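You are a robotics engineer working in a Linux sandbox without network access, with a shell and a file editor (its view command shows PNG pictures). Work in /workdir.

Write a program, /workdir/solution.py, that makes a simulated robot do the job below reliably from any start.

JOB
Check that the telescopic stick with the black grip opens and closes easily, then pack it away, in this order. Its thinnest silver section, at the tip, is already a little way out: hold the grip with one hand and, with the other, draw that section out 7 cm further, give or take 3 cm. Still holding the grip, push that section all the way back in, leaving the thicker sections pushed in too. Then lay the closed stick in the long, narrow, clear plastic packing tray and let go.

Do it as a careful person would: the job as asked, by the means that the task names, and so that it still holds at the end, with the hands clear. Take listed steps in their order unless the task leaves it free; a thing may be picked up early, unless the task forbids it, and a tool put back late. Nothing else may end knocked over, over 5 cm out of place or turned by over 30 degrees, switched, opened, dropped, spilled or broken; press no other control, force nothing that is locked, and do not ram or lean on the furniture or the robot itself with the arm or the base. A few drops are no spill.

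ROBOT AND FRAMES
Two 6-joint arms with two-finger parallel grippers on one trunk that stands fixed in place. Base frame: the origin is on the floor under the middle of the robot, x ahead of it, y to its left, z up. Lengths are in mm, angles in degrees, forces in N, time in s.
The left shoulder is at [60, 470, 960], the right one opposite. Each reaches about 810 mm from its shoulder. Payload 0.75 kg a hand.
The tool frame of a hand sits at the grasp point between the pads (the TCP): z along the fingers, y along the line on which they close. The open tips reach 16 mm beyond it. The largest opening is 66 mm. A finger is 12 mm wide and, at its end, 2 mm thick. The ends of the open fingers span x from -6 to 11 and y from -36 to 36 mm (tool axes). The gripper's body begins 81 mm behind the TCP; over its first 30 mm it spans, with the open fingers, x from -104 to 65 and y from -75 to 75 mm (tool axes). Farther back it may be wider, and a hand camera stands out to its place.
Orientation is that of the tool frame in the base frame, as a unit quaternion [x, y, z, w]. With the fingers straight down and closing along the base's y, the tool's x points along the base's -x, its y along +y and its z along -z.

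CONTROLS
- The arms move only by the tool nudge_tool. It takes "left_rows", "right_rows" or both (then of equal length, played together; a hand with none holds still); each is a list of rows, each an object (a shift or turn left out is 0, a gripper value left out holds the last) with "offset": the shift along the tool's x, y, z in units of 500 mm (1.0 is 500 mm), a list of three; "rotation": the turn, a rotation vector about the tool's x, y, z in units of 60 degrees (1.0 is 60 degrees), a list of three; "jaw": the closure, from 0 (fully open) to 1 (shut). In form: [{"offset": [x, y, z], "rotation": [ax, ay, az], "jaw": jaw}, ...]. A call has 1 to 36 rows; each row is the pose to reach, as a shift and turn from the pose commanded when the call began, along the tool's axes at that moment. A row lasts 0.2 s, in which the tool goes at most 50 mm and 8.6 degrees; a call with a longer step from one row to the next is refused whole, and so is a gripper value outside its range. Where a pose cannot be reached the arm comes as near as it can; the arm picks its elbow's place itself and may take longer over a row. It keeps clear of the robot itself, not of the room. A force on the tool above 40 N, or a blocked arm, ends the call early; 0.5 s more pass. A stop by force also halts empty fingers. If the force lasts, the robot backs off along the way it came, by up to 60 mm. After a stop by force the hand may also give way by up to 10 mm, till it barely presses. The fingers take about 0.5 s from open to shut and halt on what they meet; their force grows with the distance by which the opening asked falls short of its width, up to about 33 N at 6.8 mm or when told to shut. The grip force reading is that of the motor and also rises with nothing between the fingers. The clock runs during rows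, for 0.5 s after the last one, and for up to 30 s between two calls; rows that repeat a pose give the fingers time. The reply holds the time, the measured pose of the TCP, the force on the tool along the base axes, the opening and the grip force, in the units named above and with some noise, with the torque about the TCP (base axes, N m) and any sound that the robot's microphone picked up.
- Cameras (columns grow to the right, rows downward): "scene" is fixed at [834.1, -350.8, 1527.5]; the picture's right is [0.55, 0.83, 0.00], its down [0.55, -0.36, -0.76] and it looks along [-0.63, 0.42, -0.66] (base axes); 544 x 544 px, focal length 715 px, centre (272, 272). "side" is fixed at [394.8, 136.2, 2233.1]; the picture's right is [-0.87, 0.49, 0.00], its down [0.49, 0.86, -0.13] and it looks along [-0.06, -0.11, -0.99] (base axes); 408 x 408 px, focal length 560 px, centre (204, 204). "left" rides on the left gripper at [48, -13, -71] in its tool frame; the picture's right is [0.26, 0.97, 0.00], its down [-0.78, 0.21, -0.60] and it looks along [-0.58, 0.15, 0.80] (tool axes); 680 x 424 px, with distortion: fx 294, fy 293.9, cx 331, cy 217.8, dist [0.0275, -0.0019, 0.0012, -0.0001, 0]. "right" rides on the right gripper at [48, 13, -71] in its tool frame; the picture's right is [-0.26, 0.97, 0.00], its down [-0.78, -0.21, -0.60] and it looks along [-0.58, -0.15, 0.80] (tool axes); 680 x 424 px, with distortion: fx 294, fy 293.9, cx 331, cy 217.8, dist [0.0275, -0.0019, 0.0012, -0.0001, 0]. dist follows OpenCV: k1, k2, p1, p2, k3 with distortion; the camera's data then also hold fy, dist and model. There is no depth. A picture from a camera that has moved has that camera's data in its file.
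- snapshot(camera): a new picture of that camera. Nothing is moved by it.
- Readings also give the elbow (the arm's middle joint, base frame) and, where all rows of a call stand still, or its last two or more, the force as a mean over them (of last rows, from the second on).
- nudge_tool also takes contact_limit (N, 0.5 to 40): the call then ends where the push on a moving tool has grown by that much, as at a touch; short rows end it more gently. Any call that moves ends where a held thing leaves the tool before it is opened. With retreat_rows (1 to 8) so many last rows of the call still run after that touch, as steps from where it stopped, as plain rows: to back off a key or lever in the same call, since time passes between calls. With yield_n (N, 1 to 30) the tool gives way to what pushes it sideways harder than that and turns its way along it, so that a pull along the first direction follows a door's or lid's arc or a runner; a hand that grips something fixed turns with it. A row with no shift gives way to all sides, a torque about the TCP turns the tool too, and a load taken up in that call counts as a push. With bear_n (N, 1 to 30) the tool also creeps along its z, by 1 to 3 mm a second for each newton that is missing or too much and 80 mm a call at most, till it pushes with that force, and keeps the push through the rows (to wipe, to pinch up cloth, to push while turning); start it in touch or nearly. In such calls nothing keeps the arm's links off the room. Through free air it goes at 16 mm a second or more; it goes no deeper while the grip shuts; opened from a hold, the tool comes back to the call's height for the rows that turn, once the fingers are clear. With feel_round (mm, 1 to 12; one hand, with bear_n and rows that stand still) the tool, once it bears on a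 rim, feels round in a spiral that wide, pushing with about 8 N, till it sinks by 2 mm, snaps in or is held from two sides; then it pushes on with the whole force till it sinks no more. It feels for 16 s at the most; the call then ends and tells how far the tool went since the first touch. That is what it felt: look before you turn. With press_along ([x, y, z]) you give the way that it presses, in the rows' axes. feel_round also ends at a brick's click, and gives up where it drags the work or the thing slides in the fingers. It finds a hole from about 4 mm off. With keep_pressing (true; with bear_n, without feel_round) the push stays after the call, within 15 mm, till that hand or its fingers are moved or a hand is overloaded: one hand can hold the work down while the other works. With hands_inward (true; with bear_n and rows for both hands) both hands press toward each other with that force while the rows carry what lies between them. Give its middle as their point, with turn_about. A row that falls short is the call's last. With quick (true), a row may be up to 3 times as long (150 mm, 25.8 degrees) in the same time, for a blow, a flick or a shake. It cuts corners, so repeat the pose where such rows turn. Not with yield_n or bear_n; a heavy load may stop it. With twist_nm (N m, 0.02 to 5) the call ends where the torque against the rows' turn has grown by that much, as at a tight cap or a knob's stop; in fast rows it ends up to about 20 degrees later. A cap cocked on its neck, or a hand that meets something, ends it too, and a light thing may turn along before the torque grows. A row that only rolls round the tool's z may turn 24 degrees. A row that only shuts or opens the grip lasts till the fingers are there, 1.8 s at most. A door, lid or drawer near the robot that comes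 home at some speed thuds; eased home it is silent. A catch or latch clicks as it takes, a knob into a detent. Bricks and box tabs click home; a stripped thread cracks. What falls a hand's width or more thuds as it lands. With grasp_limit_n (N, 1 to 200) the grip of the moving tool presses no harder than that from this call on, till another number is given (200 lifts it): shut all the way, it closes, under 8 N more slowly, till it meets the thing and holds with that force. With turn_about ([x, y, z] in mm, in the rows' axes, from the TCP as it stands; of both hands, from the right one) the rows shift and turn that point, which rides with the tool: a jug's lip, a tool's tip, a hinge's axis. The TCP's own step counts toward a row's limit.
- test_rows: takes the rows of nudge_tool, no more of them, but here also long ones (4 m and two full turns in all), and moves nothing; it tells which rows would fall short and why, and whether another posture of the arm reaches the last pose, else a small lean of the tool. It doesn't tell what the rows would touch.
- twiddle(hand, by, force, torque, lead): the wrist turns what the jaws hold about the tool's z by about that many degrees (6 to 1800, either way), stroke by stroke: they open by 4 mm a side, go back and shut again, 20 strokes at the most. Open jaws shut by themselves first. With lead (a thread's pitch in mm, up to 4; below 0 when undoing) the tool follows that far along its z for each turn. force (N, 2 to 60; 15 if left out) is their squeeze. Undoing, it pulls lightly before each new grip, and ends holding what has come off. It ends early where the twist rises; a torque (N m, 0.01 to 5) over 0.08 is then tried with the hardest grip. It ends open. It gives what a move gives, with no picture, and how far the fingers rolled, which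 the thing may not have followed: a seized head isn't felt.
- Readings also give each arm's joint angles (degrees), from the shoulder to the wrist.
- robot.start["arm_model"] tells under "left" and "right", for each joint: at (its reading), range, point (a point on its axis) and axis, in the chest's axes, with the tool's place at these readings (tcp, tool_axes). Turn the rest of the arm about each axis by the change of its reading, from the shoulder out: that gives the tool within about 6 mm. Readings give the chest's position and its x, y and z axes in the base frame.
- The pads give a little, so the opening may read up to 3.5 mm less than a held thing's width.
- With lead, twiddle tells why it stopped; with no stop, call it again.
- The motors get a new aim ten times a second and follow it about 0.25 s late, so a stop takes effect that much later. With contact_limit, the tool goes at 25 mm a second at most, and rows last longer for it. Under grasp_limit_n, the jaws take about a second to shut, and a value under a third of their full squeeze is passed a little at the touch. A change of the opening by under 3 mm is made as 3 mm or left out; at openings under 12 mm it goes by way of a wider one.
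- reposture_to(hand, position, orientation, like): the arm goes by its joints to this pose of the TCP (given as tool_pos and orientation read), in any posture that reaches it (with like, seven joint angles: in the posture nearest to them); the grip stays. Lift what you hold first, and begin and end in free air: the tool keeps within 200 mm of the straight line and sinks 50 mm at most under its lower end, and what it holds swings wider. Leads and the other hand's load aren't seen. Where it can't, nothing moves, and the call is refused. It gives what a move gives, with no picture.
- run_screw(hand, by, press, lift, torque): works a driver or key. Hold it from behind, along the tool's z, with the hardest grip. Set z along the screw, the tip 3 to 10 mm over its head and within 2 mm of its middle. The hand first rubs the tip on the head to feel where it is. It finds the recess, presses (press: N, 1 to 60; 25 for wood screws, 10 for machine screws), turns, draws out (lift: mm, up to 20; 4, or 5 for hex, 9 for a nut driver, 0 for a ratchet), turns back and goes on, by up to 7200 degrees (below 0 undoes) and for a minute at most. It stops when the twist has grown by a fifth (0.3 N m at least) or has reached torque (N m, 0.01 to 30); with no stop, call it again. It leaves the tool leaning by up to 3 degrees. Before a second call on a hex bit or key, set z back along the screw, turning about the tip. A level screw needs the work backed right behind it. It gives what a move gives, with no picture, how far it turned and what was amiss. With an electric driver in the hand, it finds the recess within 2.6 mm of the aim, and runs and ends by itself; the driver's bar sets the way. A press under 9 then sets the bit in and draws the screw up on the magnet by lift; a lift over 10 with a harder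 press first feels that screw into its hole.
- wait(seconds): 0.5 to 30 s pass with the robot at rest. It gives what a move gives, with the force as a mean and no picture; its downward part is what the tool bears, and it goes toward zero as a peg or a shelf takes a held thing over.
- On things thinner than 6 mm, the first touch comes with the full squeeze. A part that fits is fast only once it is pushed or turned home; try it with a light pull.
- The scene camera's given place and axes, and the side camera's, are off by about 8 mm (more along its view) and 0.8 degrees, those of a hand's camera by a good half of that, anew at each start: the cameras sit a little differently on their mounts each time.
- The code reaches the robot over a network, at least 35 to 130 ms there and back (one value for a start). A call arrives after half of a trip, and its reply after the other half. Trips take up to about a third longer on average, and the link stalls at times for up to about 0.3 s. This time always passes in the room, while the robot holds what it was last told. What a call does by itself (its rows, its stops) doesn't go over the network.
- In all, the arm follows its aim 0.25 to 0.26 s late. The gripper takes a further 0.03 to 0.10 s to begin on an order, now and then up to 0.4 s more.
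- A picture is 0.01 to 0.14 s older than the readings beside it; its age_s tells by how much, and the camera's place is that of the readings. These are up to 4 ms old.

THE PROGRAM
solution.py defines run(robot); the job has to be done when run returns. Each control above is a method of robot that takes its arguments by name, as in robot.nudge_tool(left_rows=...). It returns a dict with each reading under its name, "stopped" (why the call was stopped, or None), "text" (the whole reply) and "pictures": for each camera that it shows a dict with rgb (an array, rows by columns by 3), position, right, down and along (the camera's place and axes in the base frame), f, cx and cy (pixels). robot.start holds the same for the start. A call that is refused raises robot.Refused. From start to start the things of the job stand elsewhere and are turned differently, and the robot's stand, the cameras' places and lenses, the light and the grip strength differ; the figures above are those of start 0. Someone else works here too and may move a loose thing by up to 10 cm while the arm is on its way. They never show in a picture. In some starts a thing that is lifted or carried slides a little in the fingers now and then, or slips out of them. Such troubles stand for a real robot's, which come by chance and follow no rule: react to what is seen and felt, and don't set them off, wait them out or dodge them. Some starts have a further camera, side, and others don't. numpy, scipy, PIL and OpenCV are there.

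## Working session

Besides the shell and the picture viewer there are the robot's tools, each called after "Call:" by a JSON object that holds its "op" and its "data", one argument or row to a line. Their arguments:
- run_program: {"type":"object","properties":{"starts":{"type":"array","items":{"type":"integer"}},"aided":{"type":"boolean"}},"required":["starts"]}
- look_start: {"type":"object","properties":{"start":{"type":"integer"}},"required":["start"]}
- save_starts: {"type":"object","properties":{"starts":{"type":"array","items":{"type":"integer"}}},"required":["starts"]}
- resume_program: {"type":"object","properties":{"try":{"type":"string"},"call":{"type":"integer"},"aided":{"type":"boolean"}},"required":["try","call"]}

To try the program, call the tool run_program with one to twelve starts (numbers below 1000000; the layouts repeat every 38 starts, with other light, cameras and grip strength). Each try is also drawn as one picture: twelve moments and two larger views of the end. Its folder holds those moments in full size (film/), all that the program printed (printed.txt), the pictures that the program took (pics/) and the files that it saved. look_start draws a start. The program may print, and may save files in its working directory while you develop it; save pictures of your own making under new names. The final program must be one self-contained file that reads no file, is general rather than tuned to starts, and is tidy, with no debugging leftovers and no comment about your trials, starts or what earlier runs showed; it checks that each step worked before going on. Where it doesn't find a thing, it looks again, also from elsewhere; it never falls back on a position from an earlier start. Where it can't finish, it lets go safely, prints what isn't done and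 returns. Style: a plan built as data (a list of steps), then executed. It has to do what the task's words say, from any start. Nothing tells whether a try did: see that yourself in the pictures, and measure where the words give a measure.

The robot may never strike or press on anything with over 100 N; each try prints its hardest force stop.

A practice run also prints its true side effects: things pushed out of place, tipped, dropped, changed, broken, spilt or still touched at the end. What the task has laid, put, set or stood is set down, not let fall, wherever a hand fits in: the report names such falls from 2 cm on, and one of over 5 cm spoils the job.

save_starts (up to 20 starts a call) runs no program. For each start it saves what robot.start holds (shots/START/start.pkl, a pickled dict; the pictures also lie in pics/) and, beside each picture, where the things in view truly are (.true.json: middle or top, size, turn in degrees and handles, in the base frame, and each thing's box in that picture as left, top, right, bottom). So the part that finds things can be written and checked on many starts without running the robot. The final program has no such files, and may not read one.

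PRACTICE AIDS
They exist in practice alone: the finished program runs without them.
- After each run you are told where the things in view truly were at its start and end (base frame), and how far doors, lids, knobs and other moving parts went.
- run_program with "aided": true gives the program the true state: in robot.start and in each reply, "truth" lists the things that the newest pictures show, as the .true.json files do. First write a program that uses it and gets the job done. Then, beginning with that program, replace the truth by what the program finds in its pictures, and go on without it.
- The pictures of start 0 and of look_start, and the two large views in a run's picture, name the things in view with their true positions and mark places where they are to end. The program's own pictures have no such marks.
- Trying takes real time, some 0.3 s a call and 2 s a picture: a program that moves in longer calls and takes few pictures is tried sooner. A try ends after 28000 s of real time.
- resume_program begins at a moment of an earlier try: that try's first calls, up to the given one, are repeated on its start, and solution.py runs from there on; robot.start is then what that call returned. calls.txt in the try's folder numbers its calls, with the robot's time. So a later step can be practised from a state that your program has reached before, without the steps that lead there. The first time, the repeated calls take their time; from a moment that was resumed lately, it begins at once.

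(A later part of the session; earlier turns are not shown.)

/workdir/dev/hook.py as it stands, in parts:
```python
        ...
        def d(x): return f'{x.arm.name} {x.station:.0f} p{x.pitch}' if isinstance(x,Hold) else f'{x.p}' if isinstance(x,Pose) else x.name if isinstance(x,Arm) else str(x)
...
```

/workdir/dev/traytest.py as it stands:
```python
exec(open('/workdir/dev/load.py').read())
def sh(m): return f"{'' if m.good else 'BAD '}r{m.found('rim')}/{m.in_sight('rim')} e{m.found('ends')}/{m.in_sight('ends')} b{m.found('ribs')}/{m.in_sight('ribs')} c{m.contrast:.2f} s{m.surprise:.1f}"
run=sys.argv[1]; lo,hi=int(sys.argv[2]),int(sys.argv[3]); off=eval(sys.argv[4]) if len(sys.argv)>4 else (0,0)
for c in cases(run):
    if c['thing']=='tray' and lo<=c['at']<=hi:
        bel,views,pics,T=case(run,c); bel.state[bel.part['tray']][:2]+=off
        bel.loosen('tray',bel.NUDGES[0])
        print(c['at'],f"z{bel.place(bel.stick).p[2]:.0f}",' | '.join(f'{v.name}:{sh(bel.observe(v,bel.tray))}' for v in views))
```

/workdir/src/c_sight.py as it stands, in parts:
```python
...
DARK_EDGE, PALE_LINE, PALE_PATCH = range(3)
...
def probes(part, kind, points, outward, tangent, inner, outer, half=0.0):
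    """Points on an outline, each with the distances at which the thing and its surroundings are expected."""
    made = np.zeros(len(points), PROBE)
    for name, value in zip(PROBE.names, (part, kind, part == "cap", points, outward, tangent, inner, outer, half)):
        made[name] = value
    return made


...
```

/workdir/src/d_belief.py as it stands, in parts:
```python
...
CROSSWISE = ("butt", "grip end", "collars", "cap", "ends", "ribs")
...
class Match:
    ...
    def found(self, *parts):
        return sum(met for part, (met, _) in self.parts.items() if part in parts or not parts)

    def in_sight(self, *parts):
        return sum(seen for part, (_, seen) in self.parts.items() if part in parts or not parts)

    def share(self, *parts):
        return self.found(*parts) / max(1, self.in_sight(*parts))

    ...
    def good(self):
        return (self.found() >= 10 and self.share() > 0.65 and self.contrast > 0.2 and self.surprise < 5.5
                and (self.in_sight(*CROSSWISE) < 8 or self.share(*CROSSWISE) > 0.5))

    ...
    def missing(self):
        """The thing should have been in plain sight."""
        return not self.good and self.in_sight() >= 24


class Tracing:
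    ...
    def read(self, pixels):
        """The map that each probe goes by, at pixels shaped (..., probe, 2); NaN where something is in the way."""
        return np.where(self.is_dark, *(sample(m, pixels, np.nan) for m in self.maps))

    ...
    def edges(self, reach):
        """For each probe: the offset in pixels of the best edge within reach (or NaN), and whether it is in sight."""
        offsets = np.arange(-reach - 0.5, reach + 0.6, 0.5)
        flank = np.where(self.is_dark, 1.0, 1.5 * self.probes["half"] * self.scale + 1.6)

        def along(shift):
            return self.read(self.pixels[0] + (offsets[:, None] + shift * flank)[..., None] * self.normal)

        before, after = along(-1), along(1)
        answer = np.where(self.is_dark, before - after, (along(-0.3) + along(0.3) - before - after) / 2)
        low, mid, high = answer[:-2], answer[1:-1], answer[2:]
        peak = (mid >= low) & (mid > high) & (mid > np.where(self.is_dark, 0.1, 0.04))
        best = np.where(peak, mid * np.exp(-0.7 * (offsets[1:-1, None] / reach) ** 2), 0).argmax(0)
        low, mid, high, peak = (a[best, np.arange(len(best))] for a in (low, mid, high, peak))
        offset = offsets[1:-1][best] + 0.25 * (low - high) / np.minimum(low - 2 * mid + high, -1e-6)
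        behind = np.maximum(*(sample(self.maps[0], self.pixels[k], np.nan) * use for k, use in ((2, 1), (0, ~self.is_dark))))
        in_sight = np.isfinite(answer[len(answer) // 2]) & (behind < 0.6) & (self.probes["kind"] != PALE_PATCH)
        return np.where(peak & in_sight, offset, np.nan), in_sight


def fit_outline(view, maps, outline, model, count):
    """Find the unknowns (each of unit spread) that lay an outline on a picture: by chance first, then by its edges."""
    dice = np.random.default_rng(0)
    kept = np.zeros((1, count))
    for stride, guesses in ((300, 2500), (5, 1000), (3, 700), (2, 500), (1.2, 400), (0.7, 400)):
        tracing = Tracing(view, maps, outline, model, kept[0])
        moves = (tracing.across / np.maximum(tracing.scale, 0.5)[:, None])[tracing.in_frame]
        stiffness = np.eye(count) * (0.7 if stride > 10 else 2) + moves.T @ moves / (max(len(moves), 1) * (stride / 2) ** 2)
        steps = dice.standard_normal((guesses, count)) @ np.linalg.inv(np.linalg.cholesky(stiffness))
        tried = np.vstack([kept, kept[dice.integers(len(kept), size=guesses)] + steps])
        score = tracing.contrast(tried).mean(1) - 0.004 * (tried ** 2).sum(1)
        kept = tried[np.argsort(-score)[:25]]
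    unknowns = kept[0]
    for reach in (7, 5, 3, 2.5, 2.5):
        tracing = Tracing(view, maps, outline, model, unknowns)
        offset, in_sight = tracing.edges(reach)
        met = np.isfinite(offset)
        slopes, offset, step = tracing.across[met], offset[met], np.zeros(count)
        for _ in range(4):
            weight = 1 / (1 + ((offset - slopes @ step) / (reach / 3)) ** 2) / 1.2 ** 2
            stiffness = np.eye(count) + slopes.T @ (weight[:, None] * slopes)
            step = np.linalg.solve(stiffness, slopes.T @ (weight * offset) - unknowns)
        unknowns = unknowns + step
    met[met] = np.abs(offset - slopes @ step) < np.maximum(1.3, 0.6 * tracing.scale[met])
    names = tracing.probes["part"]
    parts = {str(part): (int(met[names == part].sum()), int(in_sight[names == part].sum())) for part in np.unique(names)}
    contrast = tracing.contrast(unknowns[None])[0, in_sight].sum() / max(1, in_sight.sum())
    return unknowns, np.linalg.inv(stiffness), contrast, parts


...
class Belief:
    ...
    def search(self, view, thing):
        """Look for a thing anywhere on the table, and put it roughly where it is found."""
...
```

View /tmp/m.png

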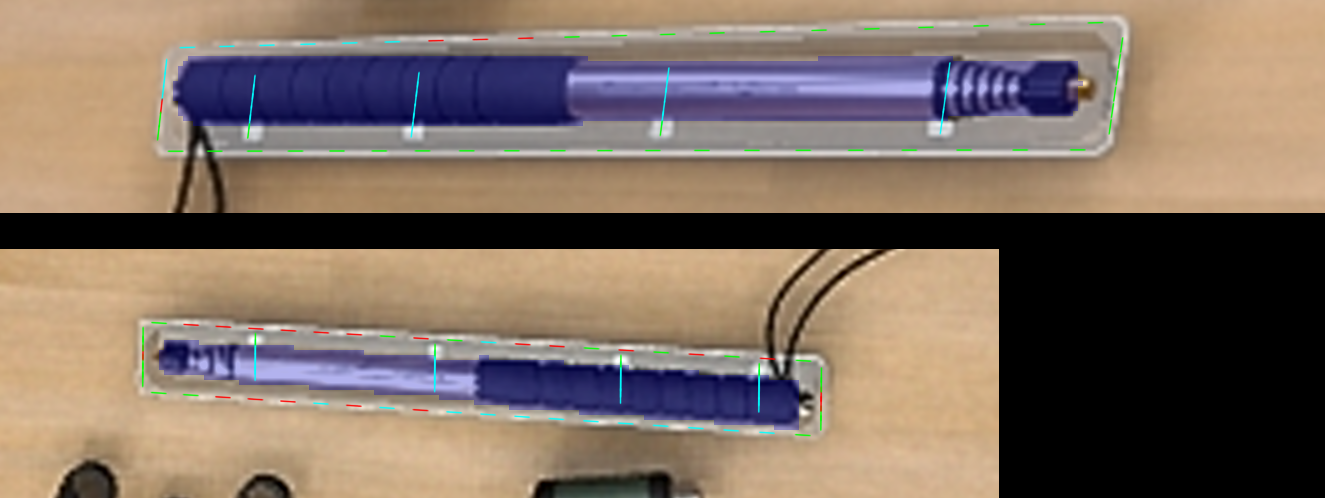

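```bash
cd /workdir && python - <<'E'
p='src/d_belief.py'; s=open(p).read()
s=s.replace('''        before, after = along(-1), along(1)
        answer = np.where(self.is_dark, before - after, (along(-0.3) + along(0.3) - before - after) / 2)
''','''        before, line, after = along(-1), (along(-0.3) + along(0.3)) / 2, along(1)
        answer = np.where(self.is_dark, before - after, line - (np.where(np.isnan(before), line, before) + after) / 2)
''')
s=s.replace('''        in_sight = np.isfinite(answer[len(answer) // 2]) & (behind < 0.6) & (self.probes["kind"] != PALE_PATCH)
        return np.where(peak & in_sight, offset, np.nan), in_sight
''','''        clear = np.isfinite(answer[np.abs(offsets) < 0.6]).all(0) & (behind < 0.6) & (self.probes["kind"] != PALE_PATCH)
        return np.where(peak & clear, offset, np.nan), clear
''')
s=s.replace('''    names = tracing.probes["part"]
''','''    names = tracing.probes["part"]
    in_sight &= met | (names != "ribs")     # these hardly show in the shade or through a wall
''')
open(p,'w').write(s)
E
python dev/traytest.py 013_start29 160 235; python dev/traytest.py 013_start29 440 470; echo; python dev/traytest.py 013_start2 130 165; echo;  python dev/traytest.py 013_start33 175 205; for o in "(25,0)" "(0,14)" "(-60,2)"; do echo $o;  python dev/traytest.py 013_start29 225 235 $o;python dev/traytest.py 013_start2 130 140 $o; python dev/traytest.py 013_start33 175 185 $o; done
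```

```text
167 z972 left:BAD r3/3 e1/1 b2/2 c0.47 s1.3 | right:r6/6 e6/6 b0/0 c0.38 s0.3 | scene:r11/13 e2/2 b3/3 c0.52 s0.1 | side:r10/10 e8/9 b6/6 c0.47 s0.2
176 z961 left:BAD r2/2 e0/2 b2/2 c0.29 s0.2 | right:BAD r3/3 e6/6 b0/0 c0.46 s1.1 | scene:r14/15 e2/2 b3/3 c0.44 s0.8 | side:r11/11 e12/12 b5/5 c0.45 s0.3
180 z962 left:BAD r2/3 e0/1 b3/3 c0.38 s1.3 | right:BAD r2/2 e6/6 b0/0 c0.46 s0.7 | scene:r11/12 e2/2 b3/3 c0.50 s0.6 | side:r12/12 e12/12 b6/6 c0.42 s0.3
189 z960 left:BAD r2/2 e0/2 b2/2 c0.34 s1.0 | scene:r17/17 e6/6 b5/5 c0.53 s0.9 | side:r11/11 e10/10 b5/5 c0.44 s0.2
194 z969 left:BAD r2/3 e0/1 b2/2 c0.40 s0.7 | scene:r17/17 e6/6 b5/5 c0.56 s0.4 | side:r12/12 e7/8 b7/7 c0.47 s0.2
200 z973 left:BAD r4/4 e1/1 b0/0 c0.64 s0.7 | right:r4/4 e6/6 b0/0 c0.39 s0.7 | scene:r19/19 e3/3 b1/1 c0.44 s0.2 | side:r12/12 e2/2 b4/4 c0.50 s0.3
209 z965 left:BAD r3/3 e1/1 b0/0 c0.62 s1.1 | right:BAD r3/3 e6/6 b0/0 c0.44 s1.6 | scene:r21/22 e2/2 b1/1 c0.40 s0.7 | side:r11/12 e2/2 b4/4 c0.50 s0.3
213 z966 left:BAD r4/4 e1/1 b0/0 c0.65 s1.3 | right:BAD r3/3 e6/6 b0/0 c0.44 s1.4 | scene:r21/21 e2/2 b1/1 c0.46 s0.7 | side:r11/12 e2/2 b4/4 c0.49 s0.4
218 z967 left:BAD r0/3 e0/1 b1/1 c0.31 s0.5 | right:BAD r1/2 e0/0 b1/1 c0.13 s0.1 | scene:r25/25 e6/6 b6/6 c0.48 s0.9 | side:r11/12 e2/2 b4/4 c0.50 s0.2
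227 z974 left:BAD r5/5 e1/1 b1/1 c0.58 s0.8 | right:r7/7 e6/6 b0/0 c0.37 s0.6 | scene:r14/15 e3/3 b2/2 c0.41 s0.2 | side:r12/12 e2/2 b6/6 c0.47 s0.2
232 z969 left:BAD r4/4 e0/1 b0/0 c0.57 s0.2 | right:r4/4 e6/6 b0/0 c0.40 s0.6 | scene:r20/22 e2/2 b2/2 c0.39 s0.2 | side:r15/16 e1/1 b3/3 c0.45 s0.2
443 z968 left:r5/5 e0/0 b5/5 c0.45 s1.4 | right:r4/4 e6/6 b1/1 c0.43 s0.4 | scene:r18/19 e7/7 b1/1 c0.43 s0.3 | side:r13/14 e2/2 b4/4 c0.49 s0.2
447 z969 left:r6/6 e0/0 b5/5 c0.41 s1.3 | right:r4/4 e6/6 b1/1 c0.43 s0.3 | scene:r18/19 e7/7 b2/2 c0.41 s0.4 | side:r13/14 e2/2 b4/4 c0.50 s0.2
453 z959 left:BAD r3/3 e0/0 b2/2 c0.54 s0.7 | right:r3/3 e6/6 b1/1 c0.45 s0.3 | scene:r19/19 e6/6 b1/1 c0.49 s0.2 | side:r23/23 e4/4 b2/2 c0.35 s0.2
459 z945 left:r14/14 e1/1 b2/2 c0.38 s0.8 | right:r9/9 e6/6 b1/1 c0.28 s0.4 | scene:r22/22 e7/7 b1/1 c0.56 s0.2 | side:r24/25 e6/6 b2/2 c0.45 s0.1
465 z945 left:BAD r0/0 e0/0 b0/0 c0.00 s0.0 | right:BAD r2/2 e3/3 b0/0 c0.03 s0.5 | scene:r39/39 e10/11 b4/4 c0.56 s0.8 | side:r32/34 e12/12 b3/3 c0.52 s0.2
469 z945 left:BAD r0/0 e0/0 b0/0 c0.00 s0.0 | right:BAD r2/2 e3/3 b0/0 c0.04 s0.5 | scene:r39/39 e10/11 b3/3 c0.56 s0.7 | side:r32/34 e12/12 b3/3 c0.52 s0.2

133 z970 right:BAD r4/4 e0/0 b1/1 c0.74 s1.1 | left:BAD r3/3 e4/4 b2/2 c0.34 s1.3 | scene:r22/22 e5/5 b11/11 c0.63 s0.2 | side:r24/25 e1/5 b0/0 c0.50 s0.1
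139 z965 right:BAD r4/4 e0/0 b1/1 c0.76 s1.1 | left:BAD r2/2 e4/4 b2/2 c0.34 s0.9 | scene:r19/20 e6/6 b7/7 c0.64 s0.2 | side:r22/23 e2/5 b0/0 c0.45 s0.1
143 z965 right:BAD r4/4 e0/0 b1/1 c0.75 s1.3 | left:BAD r2/2 e5/5 b1/1 c0.46 s0.5 | scene:r19/20 e6/6 b7/7 c0.63 s0.1 | side:r22/23 e3/5 b0/0 c0.45 s0.1
152 z948 right:r14/14 e0/0 b1/1 c0.40 s0.8 | left:r8/8 e5/5 b0/0 c0.23 s0.8 | scene:r17/17 e7/7 b2/2 c0.66 s0.2 | side:r23/23 e3/6 b0/0 c0.34 s0.2
156 z949 left:r4/4 e5/5 b1/1 c0.38 s0.6 | right:r9/10 e0/0 b1/1 c0.43 s1.0 | scene:r16/16 e7/7 b3/3 c0.65 s0.2 | side:r23/23 e3/6 b0/0 c0.36 s0.2
161 z952 left:BAD r0/0 e0/0 b0/0 c0.00 s0.0 | right:BAD r7/7 e0/0 b1/1 c0.42 s0.8 | scene:r16/16 e6/6 b3/3 c0.70 s0.1 | side:r25/25 e5/6 b0/0 c0.56 s0.1
165 z952 left:BAD r0/0 e0/0 b0/0 c0.00 s0.0 | right:BAD r3/4 e0/0 b1/1 c0.67 s0.8 | scene:r16/16 e6/6 b3/3 c0.71 s0.1 | side:r25/25 e7/8 b0/0 c0.57 s0.1

178 z976 left:BAD r4/4 e0/0 b1/1 c0.81 s2.4 | right:r7/7 e6/6 b2/2 c0.40 s0.5 | scene:r20/21 e11/11 b17/17 c0.54 s1.0 | side:r19/20 e6/6 b2/2 c0.37 s0.0
184 z966 left:BAD r3/3 e0/0 b0/0 c1.03 s0.6 | right:r4/4 e6/6 b1/1 c0.51 s0.3 | scene:r20/21 e9/9 b10/10 c0.60 s0.7 | side:r24/24 e6/7 b1/1 c0.51 s0.3
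188 z966 left:BAD r3/3 e0/0 b0/0 c1.03 s0.1 | right:r4/4 e6/6 b1/1 c0.51 s0.4 | scene:r20/20 e8/8 b10/10 c0.63 s0.2 | side:r23/24 e6/7 b1/1 c0.50 s0.5
197 z954 left:BAD r1/1 e0/0 b0/0 c1.03 s1.0 | right:r3/3 e6/6 b1/1 c0.54 s0.7 | scene:r21/21 e11/11 b3/3 c0.71 s0.7 | side:r24/24 e11/11 b0/0 c0.54 s0.8
201 z955 left:BAD r3/3 e0/0 b0/0 c0.97 s1.2 | right:r3/3 e6/6 b1/1 c0.53 s0.7 | scene:r21/21 e10/11 b3/3 c0.70 s0.7 | side:r24/24 e10/11 b0/0 c0.54 s0.8
(25,0)
227 z974 left:BAD r4/4 e0/0 b0/0 c0.69 s0.4 | right:BAD r4/4 e0/6 b0/0 c0.12 s0.4 | scene:r14/16 e0/1 b1/1 c0.38 s0.2 | side:r11/11 e1/5 b1/1 c0.36 s0.2
232 z969 left:BAD r4/4 e0/1 b0/0 c0.57 s0.1 | right:BAD r0/0 e1/6 b0/0 c0.07 s1.7 | scene:r19/20 e1/1 b0/0 c0.42 s0.2 | side:BAD r12/16 e1/5 b0/0 c0.31 s0.1
133 z970 right:BAD r5/5 e0/0 b0/0 c0.83 s1.1 | left:BAD r1/1 e0/3 b1/1 c0.12 s0.4 | scene:r19/20 e0/6 b0/0 c0.64 s0.1 | side:r22/22 e1/3 b0/0 c0.59 s0.1
139 z965 right:BAD r4/4 e0/0 b0/0 c0.99 s1.1 | left:BAD r0/0 e1/2 b1/1 c0.19 s0.3 | scene:r17/18 e0/6 b0/0 c0.57 s0.0 | side:r20/21 e1/2 b0/0 c0.51 s0.1
178 z976 left:BAD r4/4 e0/0 b0/0 c0.98 s0.6 | right:BAD r7/10 e0/6 b0/0 c0.26 s0.9 | scene:BAD r18/21 e0/10 b0/0 c0.48 s1.0 | side:r17/19 e0/6 b0/0 c0.33 s0.1
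184 z966 left:BAD r4/4 e0/0 b0/0 c1.03 s0.6 | right:BAD r2/6 e0/6 b0/0 c0.23 s0.2 | scene:BAD r18/21 e0/9 b0/0 c0.53 s0.8 | side:r24/27 e0/6 b0/0 c0.42 s0.1
(0,14)
227 z974 left:BAD r0/4 e0/0 b2/2 c0.06 s0.1 | right:BAD r3/5 e4/6 b0/0 c0.41 s3.0 | scene:BAD r2/13 e2/4 b3/3 c0.12 s0.5 | side:BAD r0/11 e5/6 b6/6 c0.19 s0.1
232 z969 left:BAD r0/4 e0/1 b0/0 c-0.00 s0.0 | right:BAD r1/5 e4/6 b0/0 c0.42 s2.3 | scene:BAD r1/12 e0/0 b5/5 c0.07 s0.3 | side:BAD r0/11 e4/5 b6/6 c0.15 s0.1
133 z970 right:BAD r0/6 e0/0 b0/0 c-0.03 s0.0 | left:BAD r3/4 e3/6 b1/1 c0.12 s1.2 | scene:BAD r8/21 e5/9 b10/10 c0.11 s0.6 | side:BAD r1/16 e3/5 b0/0 c0.00 s0.5
139 z965 right:BAD r0/5 e0/0 b0/0 c-0.07 s0.0 | left:BAD r2/3 e4/6 b0/0 c0.12 s1.3 | scene:BAD r7/20 e5/8 b9/9 c0.08 s0.5 | side:BAD r4/16 e2/5 b0/0 c0.01 s0.7
178 z976 left:BAD r0/4 e0/0 b0/0 c0.05 s0.0 | right:BAD r3/5 e3/6 b1/1 c0.10 s0.6 | scene:BAD r0/23 e8/12 b8/8 c0.12 s0.0 | side:BAD r0/15 e6/9 b0/0 c0.16 s0.1
184 z966 left:BAD r1/3 e0/0 b0/0 c-0.00 s0.6 | right:BAD r3/5 e3/6 b1/1 c0.09 s0.5 | scene:BAD r1/21 e8/12 b4/4 c0.13 s0.1 | side:BAD r1/16 e7/10 b0/0 c0.16 s0.1
(-60,2)
227 z974 left:BAD r4/4 e0/1 b0/0 c0.54 s1.3 | right:BAD r7/13 e0/6 b0/0 c0.17 s0.5 | scene:BAD r10/18 e0/0 b1/1 c0.32 s1.2 | side:BAD r11/19 e0/6 b6/6 c0.29 s0.8
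232 z969 left:BAD r4/4 e0/1 b0/0 c0.62 s1.2 | right:BAD r4/10 e0/6 b0/0 c0.15 s0.5 | scene:r19/27 e0/0 b0/0 c0.22 s1.7 | side:BAD r10/19 e0/6 b3/3 c0.31 s0.6
133 z970 right:BAD r3/4 e0/0 b0/0 c0.49 s1.1 | left:BAD r2/10 e1/6 b1/1 c0.12 s1.7 | scene:BAD r19/25 e0/7 b0/0 c0.52 s0.9 | side:r25/31 e0/0 b2/2 c0.40 s1.6
139 z965 right:BAD r3/4 e0/0 b0/0 c0.49 s1.5 | left:BAD r3/10 e0/6 b2/2 c0.12 s1.2 | scene:BAD r18/25 e0/6 b0/0 c0.55 s1.2 | side:r23/31 e0/0 b2/2 c0.42 s1.5
178 z976 left:BAD r4/4 e0/0 b0/0 c1.00 s1.1 | right:BAD r2/2 e0/4 b0/0 c0.12 s0.5 | scene:BAD r16/23 e0/11 b1/1 c0.45 s1.1 | side:BAD r9/20 e0/7 b0/0 c0.18 s0.5
184 z966 left:BAD r4/4 e0/0 b0/0 c1.04 s1.3 | right:BAD r0/0 e1/3 b0/0 c0.02 s0.0 | scene:BAD r17/24 e0/10 b1/1 c0.48 s1.3 | side:BAD r16/23 e0/7 b1/1 c0.33 s1.0
```

```bash
cd /workdir && python - <<'E'
p='src/d_belief.py'; s=open(p).read()
s=s.replace('''                and (self.in_sight(*CROSSWISE) < 8 or self.share(*CROSSWISE) > 0.5))''','''                and self.found(*CROSSWISE) + 1.5 > 0.55 * self.in_sight(*CROSSWISE))''')
s=s.replace('''        """The thing should have been in plain sight."""
        return not self.good and self.in_sight() >= 24''','''        """More of the thing should have shown."""
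        return not self.good and self.in_sight() - self.found() >= 6''')
open(p,'w').write(s)
E
cat dev/lag.py; python dev/lag.py 013_start29 left 180 192; python dev/lag.py 013_start2 right 133 149
```

```text
exec(open('/workdir/dev/load.py').read())
np.set_printoptions(precision=2,suppress=True,linewidth=200,sign=' ',floatmode='fixed')
run,h=sys.argv[1],sys.argv[2]; a,b=int(sys.argv[3]),int(sys.argv[4])
log=pickle.load(open(f'/workdir/runs/{run}/log.pkl','rb')); B,bel=setup(log[0][-1]); arm=getattr(B,h); cmd=arm.pose
for i,(n,k,r) in enumerate(log):
    if h+'_tool_pos' not in r: continue
    q0=arm.joints; arm.read(r); rows=k.get(h+'_rows')
    if rows:
        cmd=cmd@Pose(np.array(rows[-1]['offset'])*500.,turn(np.array(rows[-1]['rotation'])*60.))
        if r['stopped']: cmd=arm.pose
        if a<=i<=b and 'jaw' not in rows[-1]: print(i,'q',arm.joints[1:3].round(),'dq',(arm.joints-q0)[[0,1,2,4]],'cmd-q',(arm.solve(cmd)-arm.joints),f"F{np.linalg.norm(r[h+'_ft_force']):.0f}",'STOP'*bool(r['stopped']))
182 q [ 49.00  40.00] dq [-0.63 -0.58  2.85 -2.21] cmd-q [ 0.13 -2.01  0.38  0.24 -0.74 -0.25] F6 
183 q [ 48.00  40.00] dq [ 0.09 -1.23  0.54 -0.41] cmd-q [ 0.10 -1.41 -0.07  0.15 -0.50  0.02] F15 
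184 q [ 48.00  40.00] dq [-0.01  0.02 -0.19  0.17] cmd-q [ 0.09 -0.81 -0.39  0.07 -0.39  0.06] F13 
185 q [ 49.00  39.00] dq [ 0.00  1.43 -0.98  0.01] cmd-q [ 0.07 -1.63  0.25  0.18 -0.28 -0.16] F24 
186 q [ 49.00  40.00] dq [ 0.01 -0.11  0.57  0.44] cmd-q [ 0.05 -2.37  0.37  0.22 -0.63 -0.32] F9 
190 q [ 49.00  39.00] dq [-0.31 -0.75 -0.25 -0.15] cmd-q [ 0.05 -2.24  1.21  0.31 -0.87 -0.57] F20 
191 q [ 48.00  40.00] dq [-0.02 -0.09  0.95  0.19] cmd-q [ 0.08 -1.98  1.02  0.27 -1.27 -0.41] F5 
134 q [ 48.00  37.00] dq [ 0.26  1.23 -1.53  1.03] cmd-q [ 0.02 -1.11 -0.33 -0.05 -0.25  0.18] F27 
135 q [ 48.00  37.00] dq [-0.25  0.02  0.01 -0.42] cmd-q [ 0.22 -1.91  0.76 -0.52 -0.80 -0.14] F25 
144 q [ 47.00  39.00] dq [ 0.44 -1.54  2.71 -2.03] cmd-q [-0.00 -1.28  1.33 -0.01 -1.14 -0.24] F6 
145 q [ 47.00  41.00] dq [-0.39  0.25  2.13 -1.11] cmd-q [ 0.18 -0.93 -0.18 -0.38 -0.40 -0.20] F26 
146 q [ 47.00  41.00] dq [ 0.29  0.00 -0.65  0.39] cmd-q [ 0.07 -0.63 -0.94 -0.25 -0.08  0.34] F24 
147 q [ 48.00  40.00] dq [-0.19  0.63 -0.99 -0.01] cmd-q [ 0.16 -0.95 -0.75 -0.37  0.26  0.19] F19 
148 q [ 48.00  40.00] dq [ 0.20 -0.01  0.62  0.44] cmd-q [ 0.04 -1.28 -1.15 -0.18  0.16  0.16] F15 
```

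```bash
cd /workdir && cat > dev/misses.py <<'E'
import sys,re,numpy as np
rows=[]
for run in sys.argv[1:]:
    for l in open(run+'/dbg.txt'):
        m=re.search(r'move (\w+) \[(.*?)\] miss\[(.*?)\] ([\d.]+)deg n(\d+)',l)
        if m: rows.append((m[1]=='left',*np.array(m[3].split(),float),float(m[4]),int(m[5])))
a=np.array(rows); np.set_printoptions(precision=1,suppress=True)
for left in (1,0):
    b=a[a[:,0]==left]; print('left' if left else 'right',len(b),'n hist',np.bincount(b[:,5].astype(int))[1:])
    c=b[b[:,5]>=5]; print('  n>=5 |miss|',np.sort(np.linalg.norm(c[:,1:4],axis=1)))
E
python dev/misses.py runs/013_start* runs/012_start0 runs/011_start0; grep -v "^        " runs/013_start33/dbg.txt | grep -v " tray " | cut -c1-170 | sed -n 1,110p
```

```text
== get_ready #0 t0.0 cal[] 
== find #6 t15.4 cal[] play [0.3 2.  0.6 0.3 0.2 0.3] [0.1 1.8 0.6 0.5 0.2 0.2]
   #8 stick [509.2 234.8 940.1] yaw-101.3 dip0.0 out35.3 |T [506. 238. 940.] yaw-79.0 tip76.3 dz0.0
== take_grip #8 t15.4 cal[] 
 > #8 close_on left 90 p0
   #10 move left [490.1 147.7 983. ] miss[ 1.7 -0.3  3.4] 0.6deg n1 F[-14.4  10.8  -7.9] elbow1188
   #13 stick [507.6 236.9 940.1] yaw-101.3 dip0.0 out35.2 |T [506. 238. 940.] yaw-79.0 tip76.3 dz0.0
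   #17 move left [490.1 148.7 968. ] miss[-0.9  1.3 -2.5] 0.4deg n3 F[-2.9  0.4 -3.4] elbow1193
   #20 stick [507.7 237.2 940.1] yaw-101.3 dip0.0 out35.1 |T [506. 238. 940.] yaw-79.0 tip76.3 dz0.0
   #24 move left [490.2 149.  948. ] miss[-0.7 -1.1 -0.1] 0.2deg n4 F[-10.8   6.6  -6.7] elbow1194
   #27 stick [507.7 237.3 940. ] yaw-101.2 dip0.0 out35.0 |T [506. 238. 940.] yaw-79.0 tip76.3 dz0.0
   width 15.5 force 33.3
 > #28 set_down [459.8 161.  940.1]
   #29 move left [490.2 149.1 957.7] miss[ 0.5 -0.4  1.3] 0.3deg n1 F[ 3.7 -3.   0.2] elbow1194
 > #29 carry [459.8 161.  940.1] 947.4797130086292
   #33 move left [443.2  72.5 959.2] miss[ 0.1 -0.3  1.9] 0.5deg n4 F[ 15.4 -16.3   3.6] elbow1177
   #35 move left [443.2  72.5 951.9] miss[ 0.3 -0.2  0.1] 0.1deg n2 F[ 11.9 -11.3   2.4] elbow1176
 > #35 let_go 44.0
   #37 move left [443.5  72.2 982.1] miss[ 0.3 -0.1 -3.9] 0.3deg n1 F[ 16.9 -16.7   6.1] elbow1169
   #40 stick [459.4 161.6 940.1] yaw-100.6 dip-0.0 out34.9 |T [458. 164. 941.] yaw170.0 tip77.3 dz0.0
 > #41 close_on right 118 p32
   #43 move right [436.8  40.5 983.6] miss[ 2.  -1.7  2. ] 0.4deg n1 F[8.7 9.4 3.1] elbow1186
   #46 stick [459.4 161.7 940.1] yaw-100.6 dip-0.0 out34.9 |T [458. 164. 941.] yaw170.0 tip77.3 dz0.0
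   #48 move right [436.8  40.5 968.5] miss[ 0.8 -0.2 -1.7] 0.5deg n1 F[11.4 13.3  3.1] elbow1188
   #51 stick [459.5 161.8 940. ] yaw-100.5 dip-0.0 out35.0 |T [458. 164. 941.] yaw170.0 tip77.3 dz0.0
   #56 move right [437.   40.6 948.5] miss[ 2.2  0.3 -2. ] 0.1deg n5 F[13.8 14.6  3.9] elbow1185
   #59 stick [459.6 161.8 940. ] yaw-100.5 dip-0.0 out35.0 |T [458. 164. 941.] yaw170.0 tip77.3 dz0.0
   #62 move right [437.2  40.6 948.5] miss[ 0.6 -0.4  0.5] 0.3deg n3 F[-4.7 -5.6 -4. ] elbow1187
   #65 stick [459.7 161.8 940. ] yaw-100.4 dip-0.0 out35.1 |T [458. 164. 941.] yaw170.0 tip77.3 dz0.0
   width 15.2 force 32.8
 > #66 set_down [512.1  74.  940.1]
   #67 move right [438.1  40.  955.3] miss[-0.6  1.  -1.1] 0.2deg n1 F[13.1 14.9  2.7] elbow1187
 > #67 carry [512.1  74.  940.1] 944.5299806528847
   #69 move right [490.6 -47.8 953.8] miss[ 2.3 -0.2  1. ] 0.2deg n2 F[-12.5  -7.6  -6.5] elbow1203
   #70 move right [490.6 -47.8 949.4] miss[0.3 1.4 1.4] 0.3deg n1 F[-8.2 -6.4 -4.6] elbow1204
 > #70 let_go 44.0
   #72 move right [490.9 -46.3 982.1] miss[-0.9 -1.2 -0.4] 0.3deg n1 F[-12.5 -10.   -6.7] elbow1207
   #75 stick [509.9  75.3 940.1] yaw-99.7 dip0.0 out35.1 |T [508.  77. 941.] yaw170.0 tip77.1 dz0.0
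 > #76 close_on left -28 p32
   #79 move left [515.6 108.1 983.6] miss[-1.  -1.5 -1.5] 0.4deg n2 F[-11.4   6.3  -7.4] elbow1191
   #82 stick [509.8  75.2 940.1] yaw-99.7 dip0.0 out34.9 |T [508.  77. 941.] yaw170.0 tip77.1 dz0.0
   #83 move left [515.5 108.1 983.6] miss[ 1.9 -0.4  4. ] 0.8deg n1 F[ 3.  -1.4  0.6] elbow1195
   #86 stick [509.8  75.2 940.1] yaw-99.7 dip0.1 out34.8 |T [508.  77. 941.] yaw170.0 tip77.1 dz0.0
   #90 move left [515.4 108.  968.6] miss[2.6 0.5 1.4] 0.6deg n4 F[10.2 -4.7  2.1] elbow1194
   #93 stick [509.8  75.2 940. ] yaw-99.7 dip0.1 out34.7 |T [508.  77. 941.] yaw170.0 tip77.1 dz0.0
   #98 move left [515.4 108.  948.5] miss[ 0.7 -0.3 -3.2] 0.4deg n5 F[ 6.2 -3.2 -0.7] elbow1191
   #101 stick [509.7  75.2 940. ] yaw-99.7 dip0.1 out34.6 |T [508.  77. 941.] yaw170.0 tip77.1 dz0.0
   #102 move left [515.4 108.  948.5] miss[-0.5  0.8  0.8] 0.4deg n1 F[-11.8   5.7  -5.2] elbow1194
   #105 stick [509.7  75.2 940. ] yaw-99.7 dip0.1 out34.6 |T [508.  77. 941.] yaw170.0 tip77.1 dz0.0
   width 20.0 force 33.4
== hold_out #106 t135.4 cal['left'] 
 > #106 lift
   #107 move left [515.5 108.3 977.2] miss[-0.9  0.5 -3.2] 0.4deg n1 F[13.2 -6.4  1.1] elbow1196
   #110 stick [508.5  76.1 963.1] yaw-99.5 dip0.4 out34.6 |T [507.  78. 964.] yaw172.0 tip77.1 dz-1.0
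 > #110 carry [517.7  31.1 967. ] 967.0
   #111 move left [517.9  64.8 977.5] miss[ 0.1  1.5 -2.3] 0.5deg n1 F[-11.1   7.8  -8.9] elbow1186
   #115 stick [517.8  32.9 963.3] yaw-89.8 dip0.6 out34.6 |T [517.  35. 965.] yaw-175.0 tip77.0 dz-1.0
== draw_tip #115 t141.0 cal['left'] 
 > #115 slide_tip 105.18343959783999 12
 > #115 close_on right 196 p16
   #118 move right [ 518.7 -165.6 1007. ] miss[-1.1  1.  -0.2] 0.4deg n1 F[-17.4  -8.6  -9.5] elbow1203
   #121 stick [518.  33. 965.] yaw-90.0 dip0.7 out34.6 |T [517.  34. 967.] yaw-175.0 tip77.0 dz-2.0
   #123 move right [ 520.2 -164.8  992.9] miss[-1.2  1.1  0.4] 0.6deg n1 F[-11.3  -5.   -6.6] elbow1198
   #126 stick [519.1  33.1 966.2] yaw-89.9 dip0.7 out34.8 |T [517.  34. 967.] yaw-175.0 tip77.0 dz-1.0
   #131 move right [ 519.7 -165.   973.1] miss[-0.6  1.4  3.4] 0.2deg n5 F[ 0.5  0.  -4.1] elbow1200
   #134 stick [519.3  33.1 967.4] yaw-90.1 dip0.8 out34.8 |T [517.  34. 968.] yaw-174.0 tip77.0 dz-1.0
   #137 move right [ 519.4 -165.2  973.6] miss[ 1.1 -1.1  0.3] 0.2deg n3 F[-6.6 -3.4 -5.6] elbow1201
   #140 stick [519.   32.8 967.3] yaw-90.0 dip0.8 out34.8 |T [517.  34. 968.] yaw-174.0 tip77.0 dz-1.0
   width 12.9 force 33.4
   #147 stick [518.6  31.  967.6] yaw-89.9 dip0.8 out102.2 |T [517.  32. 968.] yaw-174.0 tip145.0 dz-2.0
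== push_tip #147 t170.6 cal['left', 'right'] 
 > #147 slide_tip 0.0 1.5
 > #147 close_on right 263 p16
   #152 move right [ 519.1 -234.9  972.9] miss[-0.1 -0.1 -0.2] 0.3deg n5 F[-5.5 -2.4 -3.1] elbow1222
   #155 stick [518.   31.8 966.3] yaw-89.9 dip1.1 out101.6 |T [517.  33. 968.] yaw-172.0 tip145.0 dz-3.0
   width 12.9 force 33.0
   #162 stick [519.2  34.3 965.7] yaw-90.2 dip2.1 out1.0 |T [518.  35. 967.] yaw-166.0 tip43.0 dz-2.0
== pack #162 t192.5 cal['left', 'right'] 
   #163 move right [ 521.5 -129.2 1008.6] miss[-1.4  6.4 -1. ] 0.7deg n1 F[5.3 2.8 0.5] elbow1160
 > #164 lift
   #169 move left [520.   67.5 977.4] miss[-0.6  0.9  0.3] 0.1deg n5 F[-14.7   9.1  -7.9] elbow1192
   #172 stick [518.7  34.6 967.2] yaw-90.3 dip0.0 out1.6 |T [517.  35. 968.] yaw-180.0 tip43.0 dz0.0
 > #172 carry [637.8  73.7 956.8] 969.8571428571429
   #173 move left [632.  106.8 979.7] miss[ 0.3 -0.4  3.2] 0.1deg n1 F[-24.   11.   -8.9] elbow1160
   #178 stick [640.3  72.5 975.5] yaw-85.8 dip-0.1 out1.8 |T [638.  73. 974.] yaw-176.0 tip44.1 dz0.0
   #180 move left [632.3 106.9 976.6] miss[ 0.6 -0.9 -1.3] 0.3deg n2 F[19.8 -9.6  2.5] elbow1162
   #184 stick [638.7  72.7 965.8] yaw-85.9 dip-0.2 out1.9 |T [637.  73. 964.] yaw-176.0 tip43.1 dz0.0
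   #188 stick [638.8  72.8 965.7] yaw-85.9 dip-0.1 out2.0 |T [637.  73. 964.] yaw-176.0 tip43.1 dz0.0
   #193 move left [632.8 106.9 966.6] miss[-1.   0.  -2.3] 0.4deg n5 F[13.7 -6.8 -2. ] elbow1163
   #197 stick [637.1  73.3 954.4] yaw-86.0 dip0.3 out2.0 |T [635.  74. 953.] yaw-176.0 tip44.1 dz0.0
== find #197 t222.9 cal['left', 'right'] play [0.3 2.  0.6 0.3 0.2 0.3] [0.1 1.8 0.6 0.5 0.2 0.2]
   #201 stick [637.   73.1 955. ] yaw-85.9 dip0.2 out2.1 |T [635.  74. 954.] yaw-176.0 tip44.1 dz0.0
   #206 stick [636.9  73.  956.5] yaw-85.9 dip0.3 out2.4 |T [635.  74. 955.] yaw-176.0 tip44.1 dz0.0
   #211 stick [636.2  73.  957.4] yaw-85.9 dip0.3 out2.4 |T [634.  74. 956.] yaw-175.0 tip44.1 dz0.0
   #216 stick [636.2  73.1 958.7] yaw-86.1 dip0.7 out2.4 |T [634.  74. 957.] yaw-175.0 tip44.1 dz0.0
== find #216 t248.4 cal['left', 'right'] play [0.3 2.  0.6 0.3 0.2 0.3] [0.1 1.8 0.6 0.5 0.2 0.2]
   #220 stick [635.9  73.1 959. ] yaw-86.0 dip0.5 out2.3 |T [634.  74. 958.] yaw-175.0 tip44.1 dz0.0
   #225 stick [636.   73.1 960. ] yaw-85.9 dip0.6 out2.2 |T [634.  74. 959.] yaw-175.0 tip44.1 dz0.0
   #230 stick [635.9  73.3 960.7] yaw-85.9 dip0.5 out2.2 |T [634.  74. 960.] yaw-175.0 tip44.1 dz-1.0
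   #235 stick [635.9  73.2 961.2] yaw-86.0 dip0.8 out2.2 |T [634.  74. 960.] yaw-175.0 tip44.1 dz0.0
== find #235 t272.9 cal['left', 'right'] play [0.3 2.  0.6 0.3 0.2 0.3] [0.1 1.8 0.6 0.5 0.2 0.2]
   #239 stick [635.9  73.3 961.7] yaw-86.0 dip0.9 out2.2 |T [634.  74. 961.] yaw-175.0 tip44.1 dz-1.0
== pack #239 t272.9 cal['left', 'right'] 
 > #240 lift
   #241 move left [630.7 106.4 976.8] miss[ 0.   1.9 -2.2] 0.1deg n1 F[ 2.2 -0.4 -1.3] elbow1168
   #244 stick [636.3  75.1 964.8] yaw-85.8 dip-0.0 out2.3 |T [634.  75. 964.] yaw-176.0 tip44.1 dz0.0
 > #244 carry [638.1  74.2 956.8] 969.8571428571429
   #245 move left [632.7 107.3 979.7] miss[-0.7 -0.8  1.4] 0.1deg n1 F[-19.7   9.1  -8.9] elbow1165
   #250 stick [637.6  73.7 972.1] yaw-86.1 dip-0.2 out2.0 |T [635.  73. 971.] yaw-176.0 tip43.1 dz0.0
   #255 move left [633.  105.5 976.5] miss[1.5 1.  0.8] 0.7deg n5 F[-20.1   8.5  -8.2] elbow1162Traceback (most recent call last):
  File "/workdir/dev/misses.py", line 4, in <module>
    for l in open(run+'/dbg.txt'):
             ~~~~^^^^^^^^^^^^^^^^
FileNotFoundError: [Errno 2] No such file or directory: 'runs/011_start0/dbg.txt'
```

```bash
cd /workdir && python dev/misses.py runs/013_start*; python - <<'E'
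import pickle,re,numpy as np
np.set_printoptions(precision=1,suppress=True,linewidth=200)
for run in ('013_start33','013_start2','013_start29'):
    log=pickle.load(open(f'/workdir/runs/{run}/log.pkl','rb')); L=open(f'/workdir/runs/{run}/dbg.txt').read().split('\n')
    a=[int(re.search(r'#(\d+)',l)[1]) for l in L if l.startswith('== draw_tip')][0]; b=[int(re.search(r'#(\d+)',l)[1]) for l in L if l.startswith(('== pack','== take_for'))][0]
    print(run)
    for i in range(a,b):
        n,k,r=log[i]
        if n=='nudge_tool' and (r['right_gripper_width']<20 or 'jaw' in k.get('right_rows',[{}])[0]):
            rows=k['right_rows']; print(' ',i,len(rows),'jaw' in rows[0],np.array(rows[-1]['offset'])*500,'R',np.array(r['right_tool_pos']),np.array(r['right_ft_force']),'L',np.array(r['left_tool_pos']),np.array(r['left_ft_force']),r['right_gripper_width'])
    print([l[:110] for l in L if ' stick ' in l and 'out' in l and a<int(re.search(r'#(\d+)',l+'#0')[1])<=b][-4:])
E
```

```text
left 86 n hist [38 13  8  7 17  1  1  0  1]
  n>=5 |miss| [ 0.7  0.8  0.8  1.1  1.2  1.3  2.   2.3  2.4  2.5  3.3  3.3  3.4  4.
  4.   4.1  6.8  8.8 11.5 11.7]
right 48 n hist [24  9  7  1  7]
  n>=5 |miss| [0.2 3.  3.2 3.4 3.7 5.4 6.8]
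013_start33
  117 2 True [0 0 0] R [ 519.4 -169.4 1002.1] [7.8 4.6 3.6] L [519.1  68.5 988.4] [-7.4  4.3 -6.4] 65.9
  122 2 True [0 0 0] R [ 516.8 -168.2 1010.1] [12.3  6.1  5.9] L [519.4  68.3 989.4] [-3.6  3.3 -4.5] 44.0
  141 2 True [0 0 0] R [ 519.1 -165.3  976.3] [6.3 4.3 0.7] L [519.4  68.  990.9] [ 0.5 -0.1 -2.5] 12.9
  142 14 False [ 74.   -3.  -22.5] R [ 515.  -237.   977.1] [-2.1  3.7 -2.1] L [517.4  64.  991.3] [ 13. -10.   2.] 12.9
  143 2 True [0 0 0] R [ 514.9 -237.1  977.1] [5.  1.8 2.5] L [518.9  66.1 991.2] [11.4 -8.5  1.2] 44.0
  156 2 True [0 0 0] R [ 517.3 -235.   976.1] [-3.8 -0.8  0.6] L [518.8  67.3 990.5] [ 3.8 -2.5 -0.8] 12.9
  157 19 False [-109.2    3.2   31.8] R [ 521.2 -129.3  974.2] [-22.5 -17.9  -4.8] L [522.   71.3 990.1] [ 4.4  0.3 -1.7] 12.9
  158 2 True [0 0 0] R [ 520.9 -129.6  974.4] [-8.3 -5.  -3.5] L [520.1  69.4 990.4] [ 2.7 -1.7 -1.3] 44.0
['   #140 stick [519.   32.8 967.3] yaw-90.0 dip0.8 out34.8 |T [517.  34. 968.] yaw-174.0 tip77.0 dz-1.0', '   #147 stick [518.6  31.  967.6] yaw-89.9 dip0.8 out102.2 |T [517.  32. 968.] yaw-174.0 tip145.0 dz-2.0', '   #155 stick [518.   31.8 966.3] yaw-89.9 dip1.1 out101.6 |T [517.  33. 968.] yaw-172.0 tip145.0 dz-3.0', '   #162 stick [519.2  34.3 965.7] yaw-90.2 dip2.1 out1.0 |T [518.  35. 967.] yaw-166.0 tip43.0 dz-2.0']
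013_start2
  55 2 True [0 0 0] R [ 460.7 -115.5 1009.9] [ 6.4  5.1 -0.2] L [461.5 114.6 980. ] [ 5.  -3.4 -0.5] 43.9
  65 2 True [0 0 0] R [ 459.7 -117.6  973.8] [-2.  -1.  -0.9] L [461.3 114.4 980.2] [ 3.4 -3.4  0. ] 13.0
  66 14 False [ 66.2  -2.3 -39.4] R [ 455.3 -190.   974.5] [ 2.6  3.7 -0.9] L [458.5 111.  980.2] [ 0.6 -4.3 -1.4] 13.0
  67 2 True [0 0 0] R [ 455.3 -189.8  974.5] [4.8 2.1 3. ] L [460.5 113.1 980.4] [ 2.6 -3.2 -1.3] 43.9
  77 2 True [0 0 0] R [ 455.4 -188.1  974.9] [7.2 2.6 0.7] L [460.6 113.5 980.4] [ 2.4 -1.8 -1.4] 13.0
  78 19 False [-100.5    2.5   59.8] R [464.  -78.4 972. ] [ -8.  -10.5  -0.5] L [464.8 119.2 980.4] [ 3.6  0.6 -1.4] 13.0
  79 2 True [0 0 0] R [463.8 -78.4 972.1] [7.1 4.9 3.2] L [462.  115.7 980.6] [ 1.3 -0.1 -1.9] 43.9
['   #64 stick [468.1  87.  967.4] yaw-90.0 dip0.1 out34.9 |T [462.  87. 967.] yaw-89.0 tip77.0 dz0.0', '   #71 stick [467.1  85.2 967.9] yaw-90.2 dip0.3 out104.1 |T [461.  85. 967.] yaw-75.0 tip146.0 dz-1.0', '   #76 stick [467.2  85.4 967.9] yaw-90.1 dip0.3 out104.1 |T [461.  85. 967.] yaw-75.0 tip146.0 dz-1.0', '   #83 stick [468.5  88.2 967.5] yaw-90.4 dip1.1 out-0.4 |T [463.  88. 967.] yaw-75.0 tip42.0 dz-1.0']
013_start29
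  124 2 True [0 0 0] R [ 513.8 -166.5  980.9] [-3.6 -1.9  0. ] L [513.8  67.8 986. ] [ 1.8 -1.2 -3.2] 12.8
  125 14 False [ 72.5  -3.5 -25.8] R [ 512.1 -237.6  980.9] [-10.8  -1.1  -0.2] L [511.6  64.3 986.9] [ 9.4 -7.2  0.3] 12.8
  126 2 True [0 0 0] R [ 513.8 -240.8  981.1] [-10.7  -2.9  -7.1] L [512.6  65.9 986.6] [ 9.  -5.6  0. ] 43.8
  153 2 True [0 0 0] R [ 514.3 -236.9  980.2] [4.7 2.  2.6] L [513.3  67.5 987.9] [ 1.8 -1.6 -1.8] 12.8
  154 19 False [-107.1    4.7   37.7] R [ 519.2 -128.5  977.7] [17.6  7.9  8.3] L [517.7  73.1 987. ] [ 2.8  1.4 -1.6] 13.0
  155 2 True [0 0 0] R [ 516.9 -123.6  977.9] [16.   8.9  6.7] L [514.7  69.2 987.8] [ 1.6 -0.8 -0.8] 44.1
['   #138 stick [513.8  27.8 967.2] yaw-89.8 dip0.6 out101.3 |T [512.  30. 968.] yaw-126.0 tip145.0 dz-2.0', '   #146 stick [514.   28.1 968. ] yaw-89.9 dip0.6 out101.1 |T [512.  30. 968.] yaw-125.0 tip145.0 dz-2.0', '   #152 stick [514.2  28.4 968.4] yaw-89.9 dip0.6 out101.0 |T [512.  31. 969.] yaw-125.0 tip146.0 dz-2.0', '   #159 stick [515.7  30.8 968.3] yaw-90.0 dip1.3 out-1.0 |T [513.  32. 968.] yaw-115.0 tip41.0 dz-1.0']
```

```bash
cd /workdir && grep -B3 -A1 "!!" runs/013_start33/dbg.txt | grep -v "^        " | cut -c1-170; python dev/lag.py 013_start33 left 250 420 | grep -B2 -A2 STOP
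```

```text
   #301 tray [640.7  57.8 931.1] yaw-86.5 |T [637.  58. 937.] yaw-86.0
  !! 303 row 3 (left hand): the force on the tool passed its limit at 40  []
   #308 move left [634.9 102.8 975.8] miss[ -1.3  -2.2 -11.4] 1.2deg n7 F[ 4.3 -1.8 -5.2] elbow1137
--
   #379 tray [640.6  57.9 930.9] yaw-86.0 |T [637.  58. 937.] yaw-86.0
 > #379 carry [638.3  74.8 956.2] 969.2857142857143
  !! 383 row 3 (left hand): the force on the tool passed its limit at 40  []
  !! 385 row 3 (left hand): the force on the tool passed its limit at 40  []
   #388 move left [634.6 102.5 978.4] miss[1.3 1.6 2.6] 0.4deg n9 F[-8.   3.6 -6.9] elbow1148
--
   #393 tray [640.6  57.8 931. ] yaw-85.9 |T [637.  58. 937.] yaw-86.0
  !! 394 row 3 (left hand): the force on the tool passed its limit at 40  []
   #399 move left [634.6 103.  975.1] miss[ 0.4 -2.8  2.8] 0.5deg n6 F[16.4 -7.4 -0.4] elbow1152
296 q [ 50.00  32.00] dq [-0.43  0.73 -3.43  2.51] cmd-q [ 0.11 -2.30  1.59  0.08 -1.19 -0.71] F19 
302 q [ 53.00  27.00] dq [-0.71  2.99 -5.47  1.48] cmd-q [ 0.43 -2.73  3.75  0.17 -2.32 -1.00] F21 
303 q [ 53.00  28.00] dq [ 0.07 -0.39  1.81 -0.29] cmd-q [ 0.00  0.00  0.00  0.00  0.00  0.00] F34 STOP
304 q [ 53.00  30.00] dq [ 0.17  0.18  1.59 -1.56] cmd-q [ 0.11 -0.38 -0.99 -0.29  0.70  0.53] F26 
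305 q [ 53.00  26.00] dq [ 0.04 -0.15 -4.02  1.91] cmd-q [ 0.18 -0.42  1.54 -0.05 -0.44  0.03] F4 
--
381 q [ 50.00  31.00] dq [ 0.41 -1.65 -1.35  0.49] cmd-q [-0.07 -1.01  0.88  0.09 -0.23 -0.20] F10 
382 q [ 52.00  32.00] dq [-0.42  1.78  1.56 -0.58] cmd-q [ 0.04 -1.85  0.50  0.14 -0.11 -0.02] F17 
383 q [ 51.00  33.00] dq [ 0.31 -1.51  0.72 -0.47] cmd-q [ 0.00  0.00  0.00  0.00  0.00  0.00] F8 STOP
384 q [ 52.00  33.00] dq [-0.58  1.65 -0.43  0.48] cmd-q [ 0.38 -1.14 -0.83 -0.19  0.11  0.34] F23 
385 q [ 51.00  34.00] dq [ 0.39 -1.38  1.21 -0.85] cmd-q [ 0.00  0.00  0.00  0.00  0.00  0.00] F15 STOP
386 q [ 52.00  32.00] dq [-0.04  1.49 -2.03  1.24] cmd-q [ 0.03 -1.38  0.29  0.30 -0.29 -0.22] F23 
387 q [ 52.00  32.00] dq [-0.03 -0.40  0.37 -0.28] cmd-q [ 0.09 -2.10  0.12 -0.11 -0.31  0.03] F16 
388 q [ 51.00  32.00] dq [-0.02 -0.73 -0.65  0.20] cmd-q [ 0.17 -2.08  0.59  0.28 -0.52 -0.34] F11 
394 q [ 50.00  32.00] dq [ 0.00 -1.17  1.52 -0.02] cmd-q [ 0.00  0.00  0.00  0.00  0.00  0.00] F28 STOP
395 q [ 50.00  37.00] dq [-0.66 -0.23  5.02 -4.17] cmd-q [-0.10 -0.75 -0.49 -0.14  0.22  0.10] F23 
396 q [ 49.00  38.00] dq [-0.18 -0.38  0.51 -0.75] cmd-q [-0.01 -0.69 -1.73 -0.46  1.19  0.89] F25 
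```

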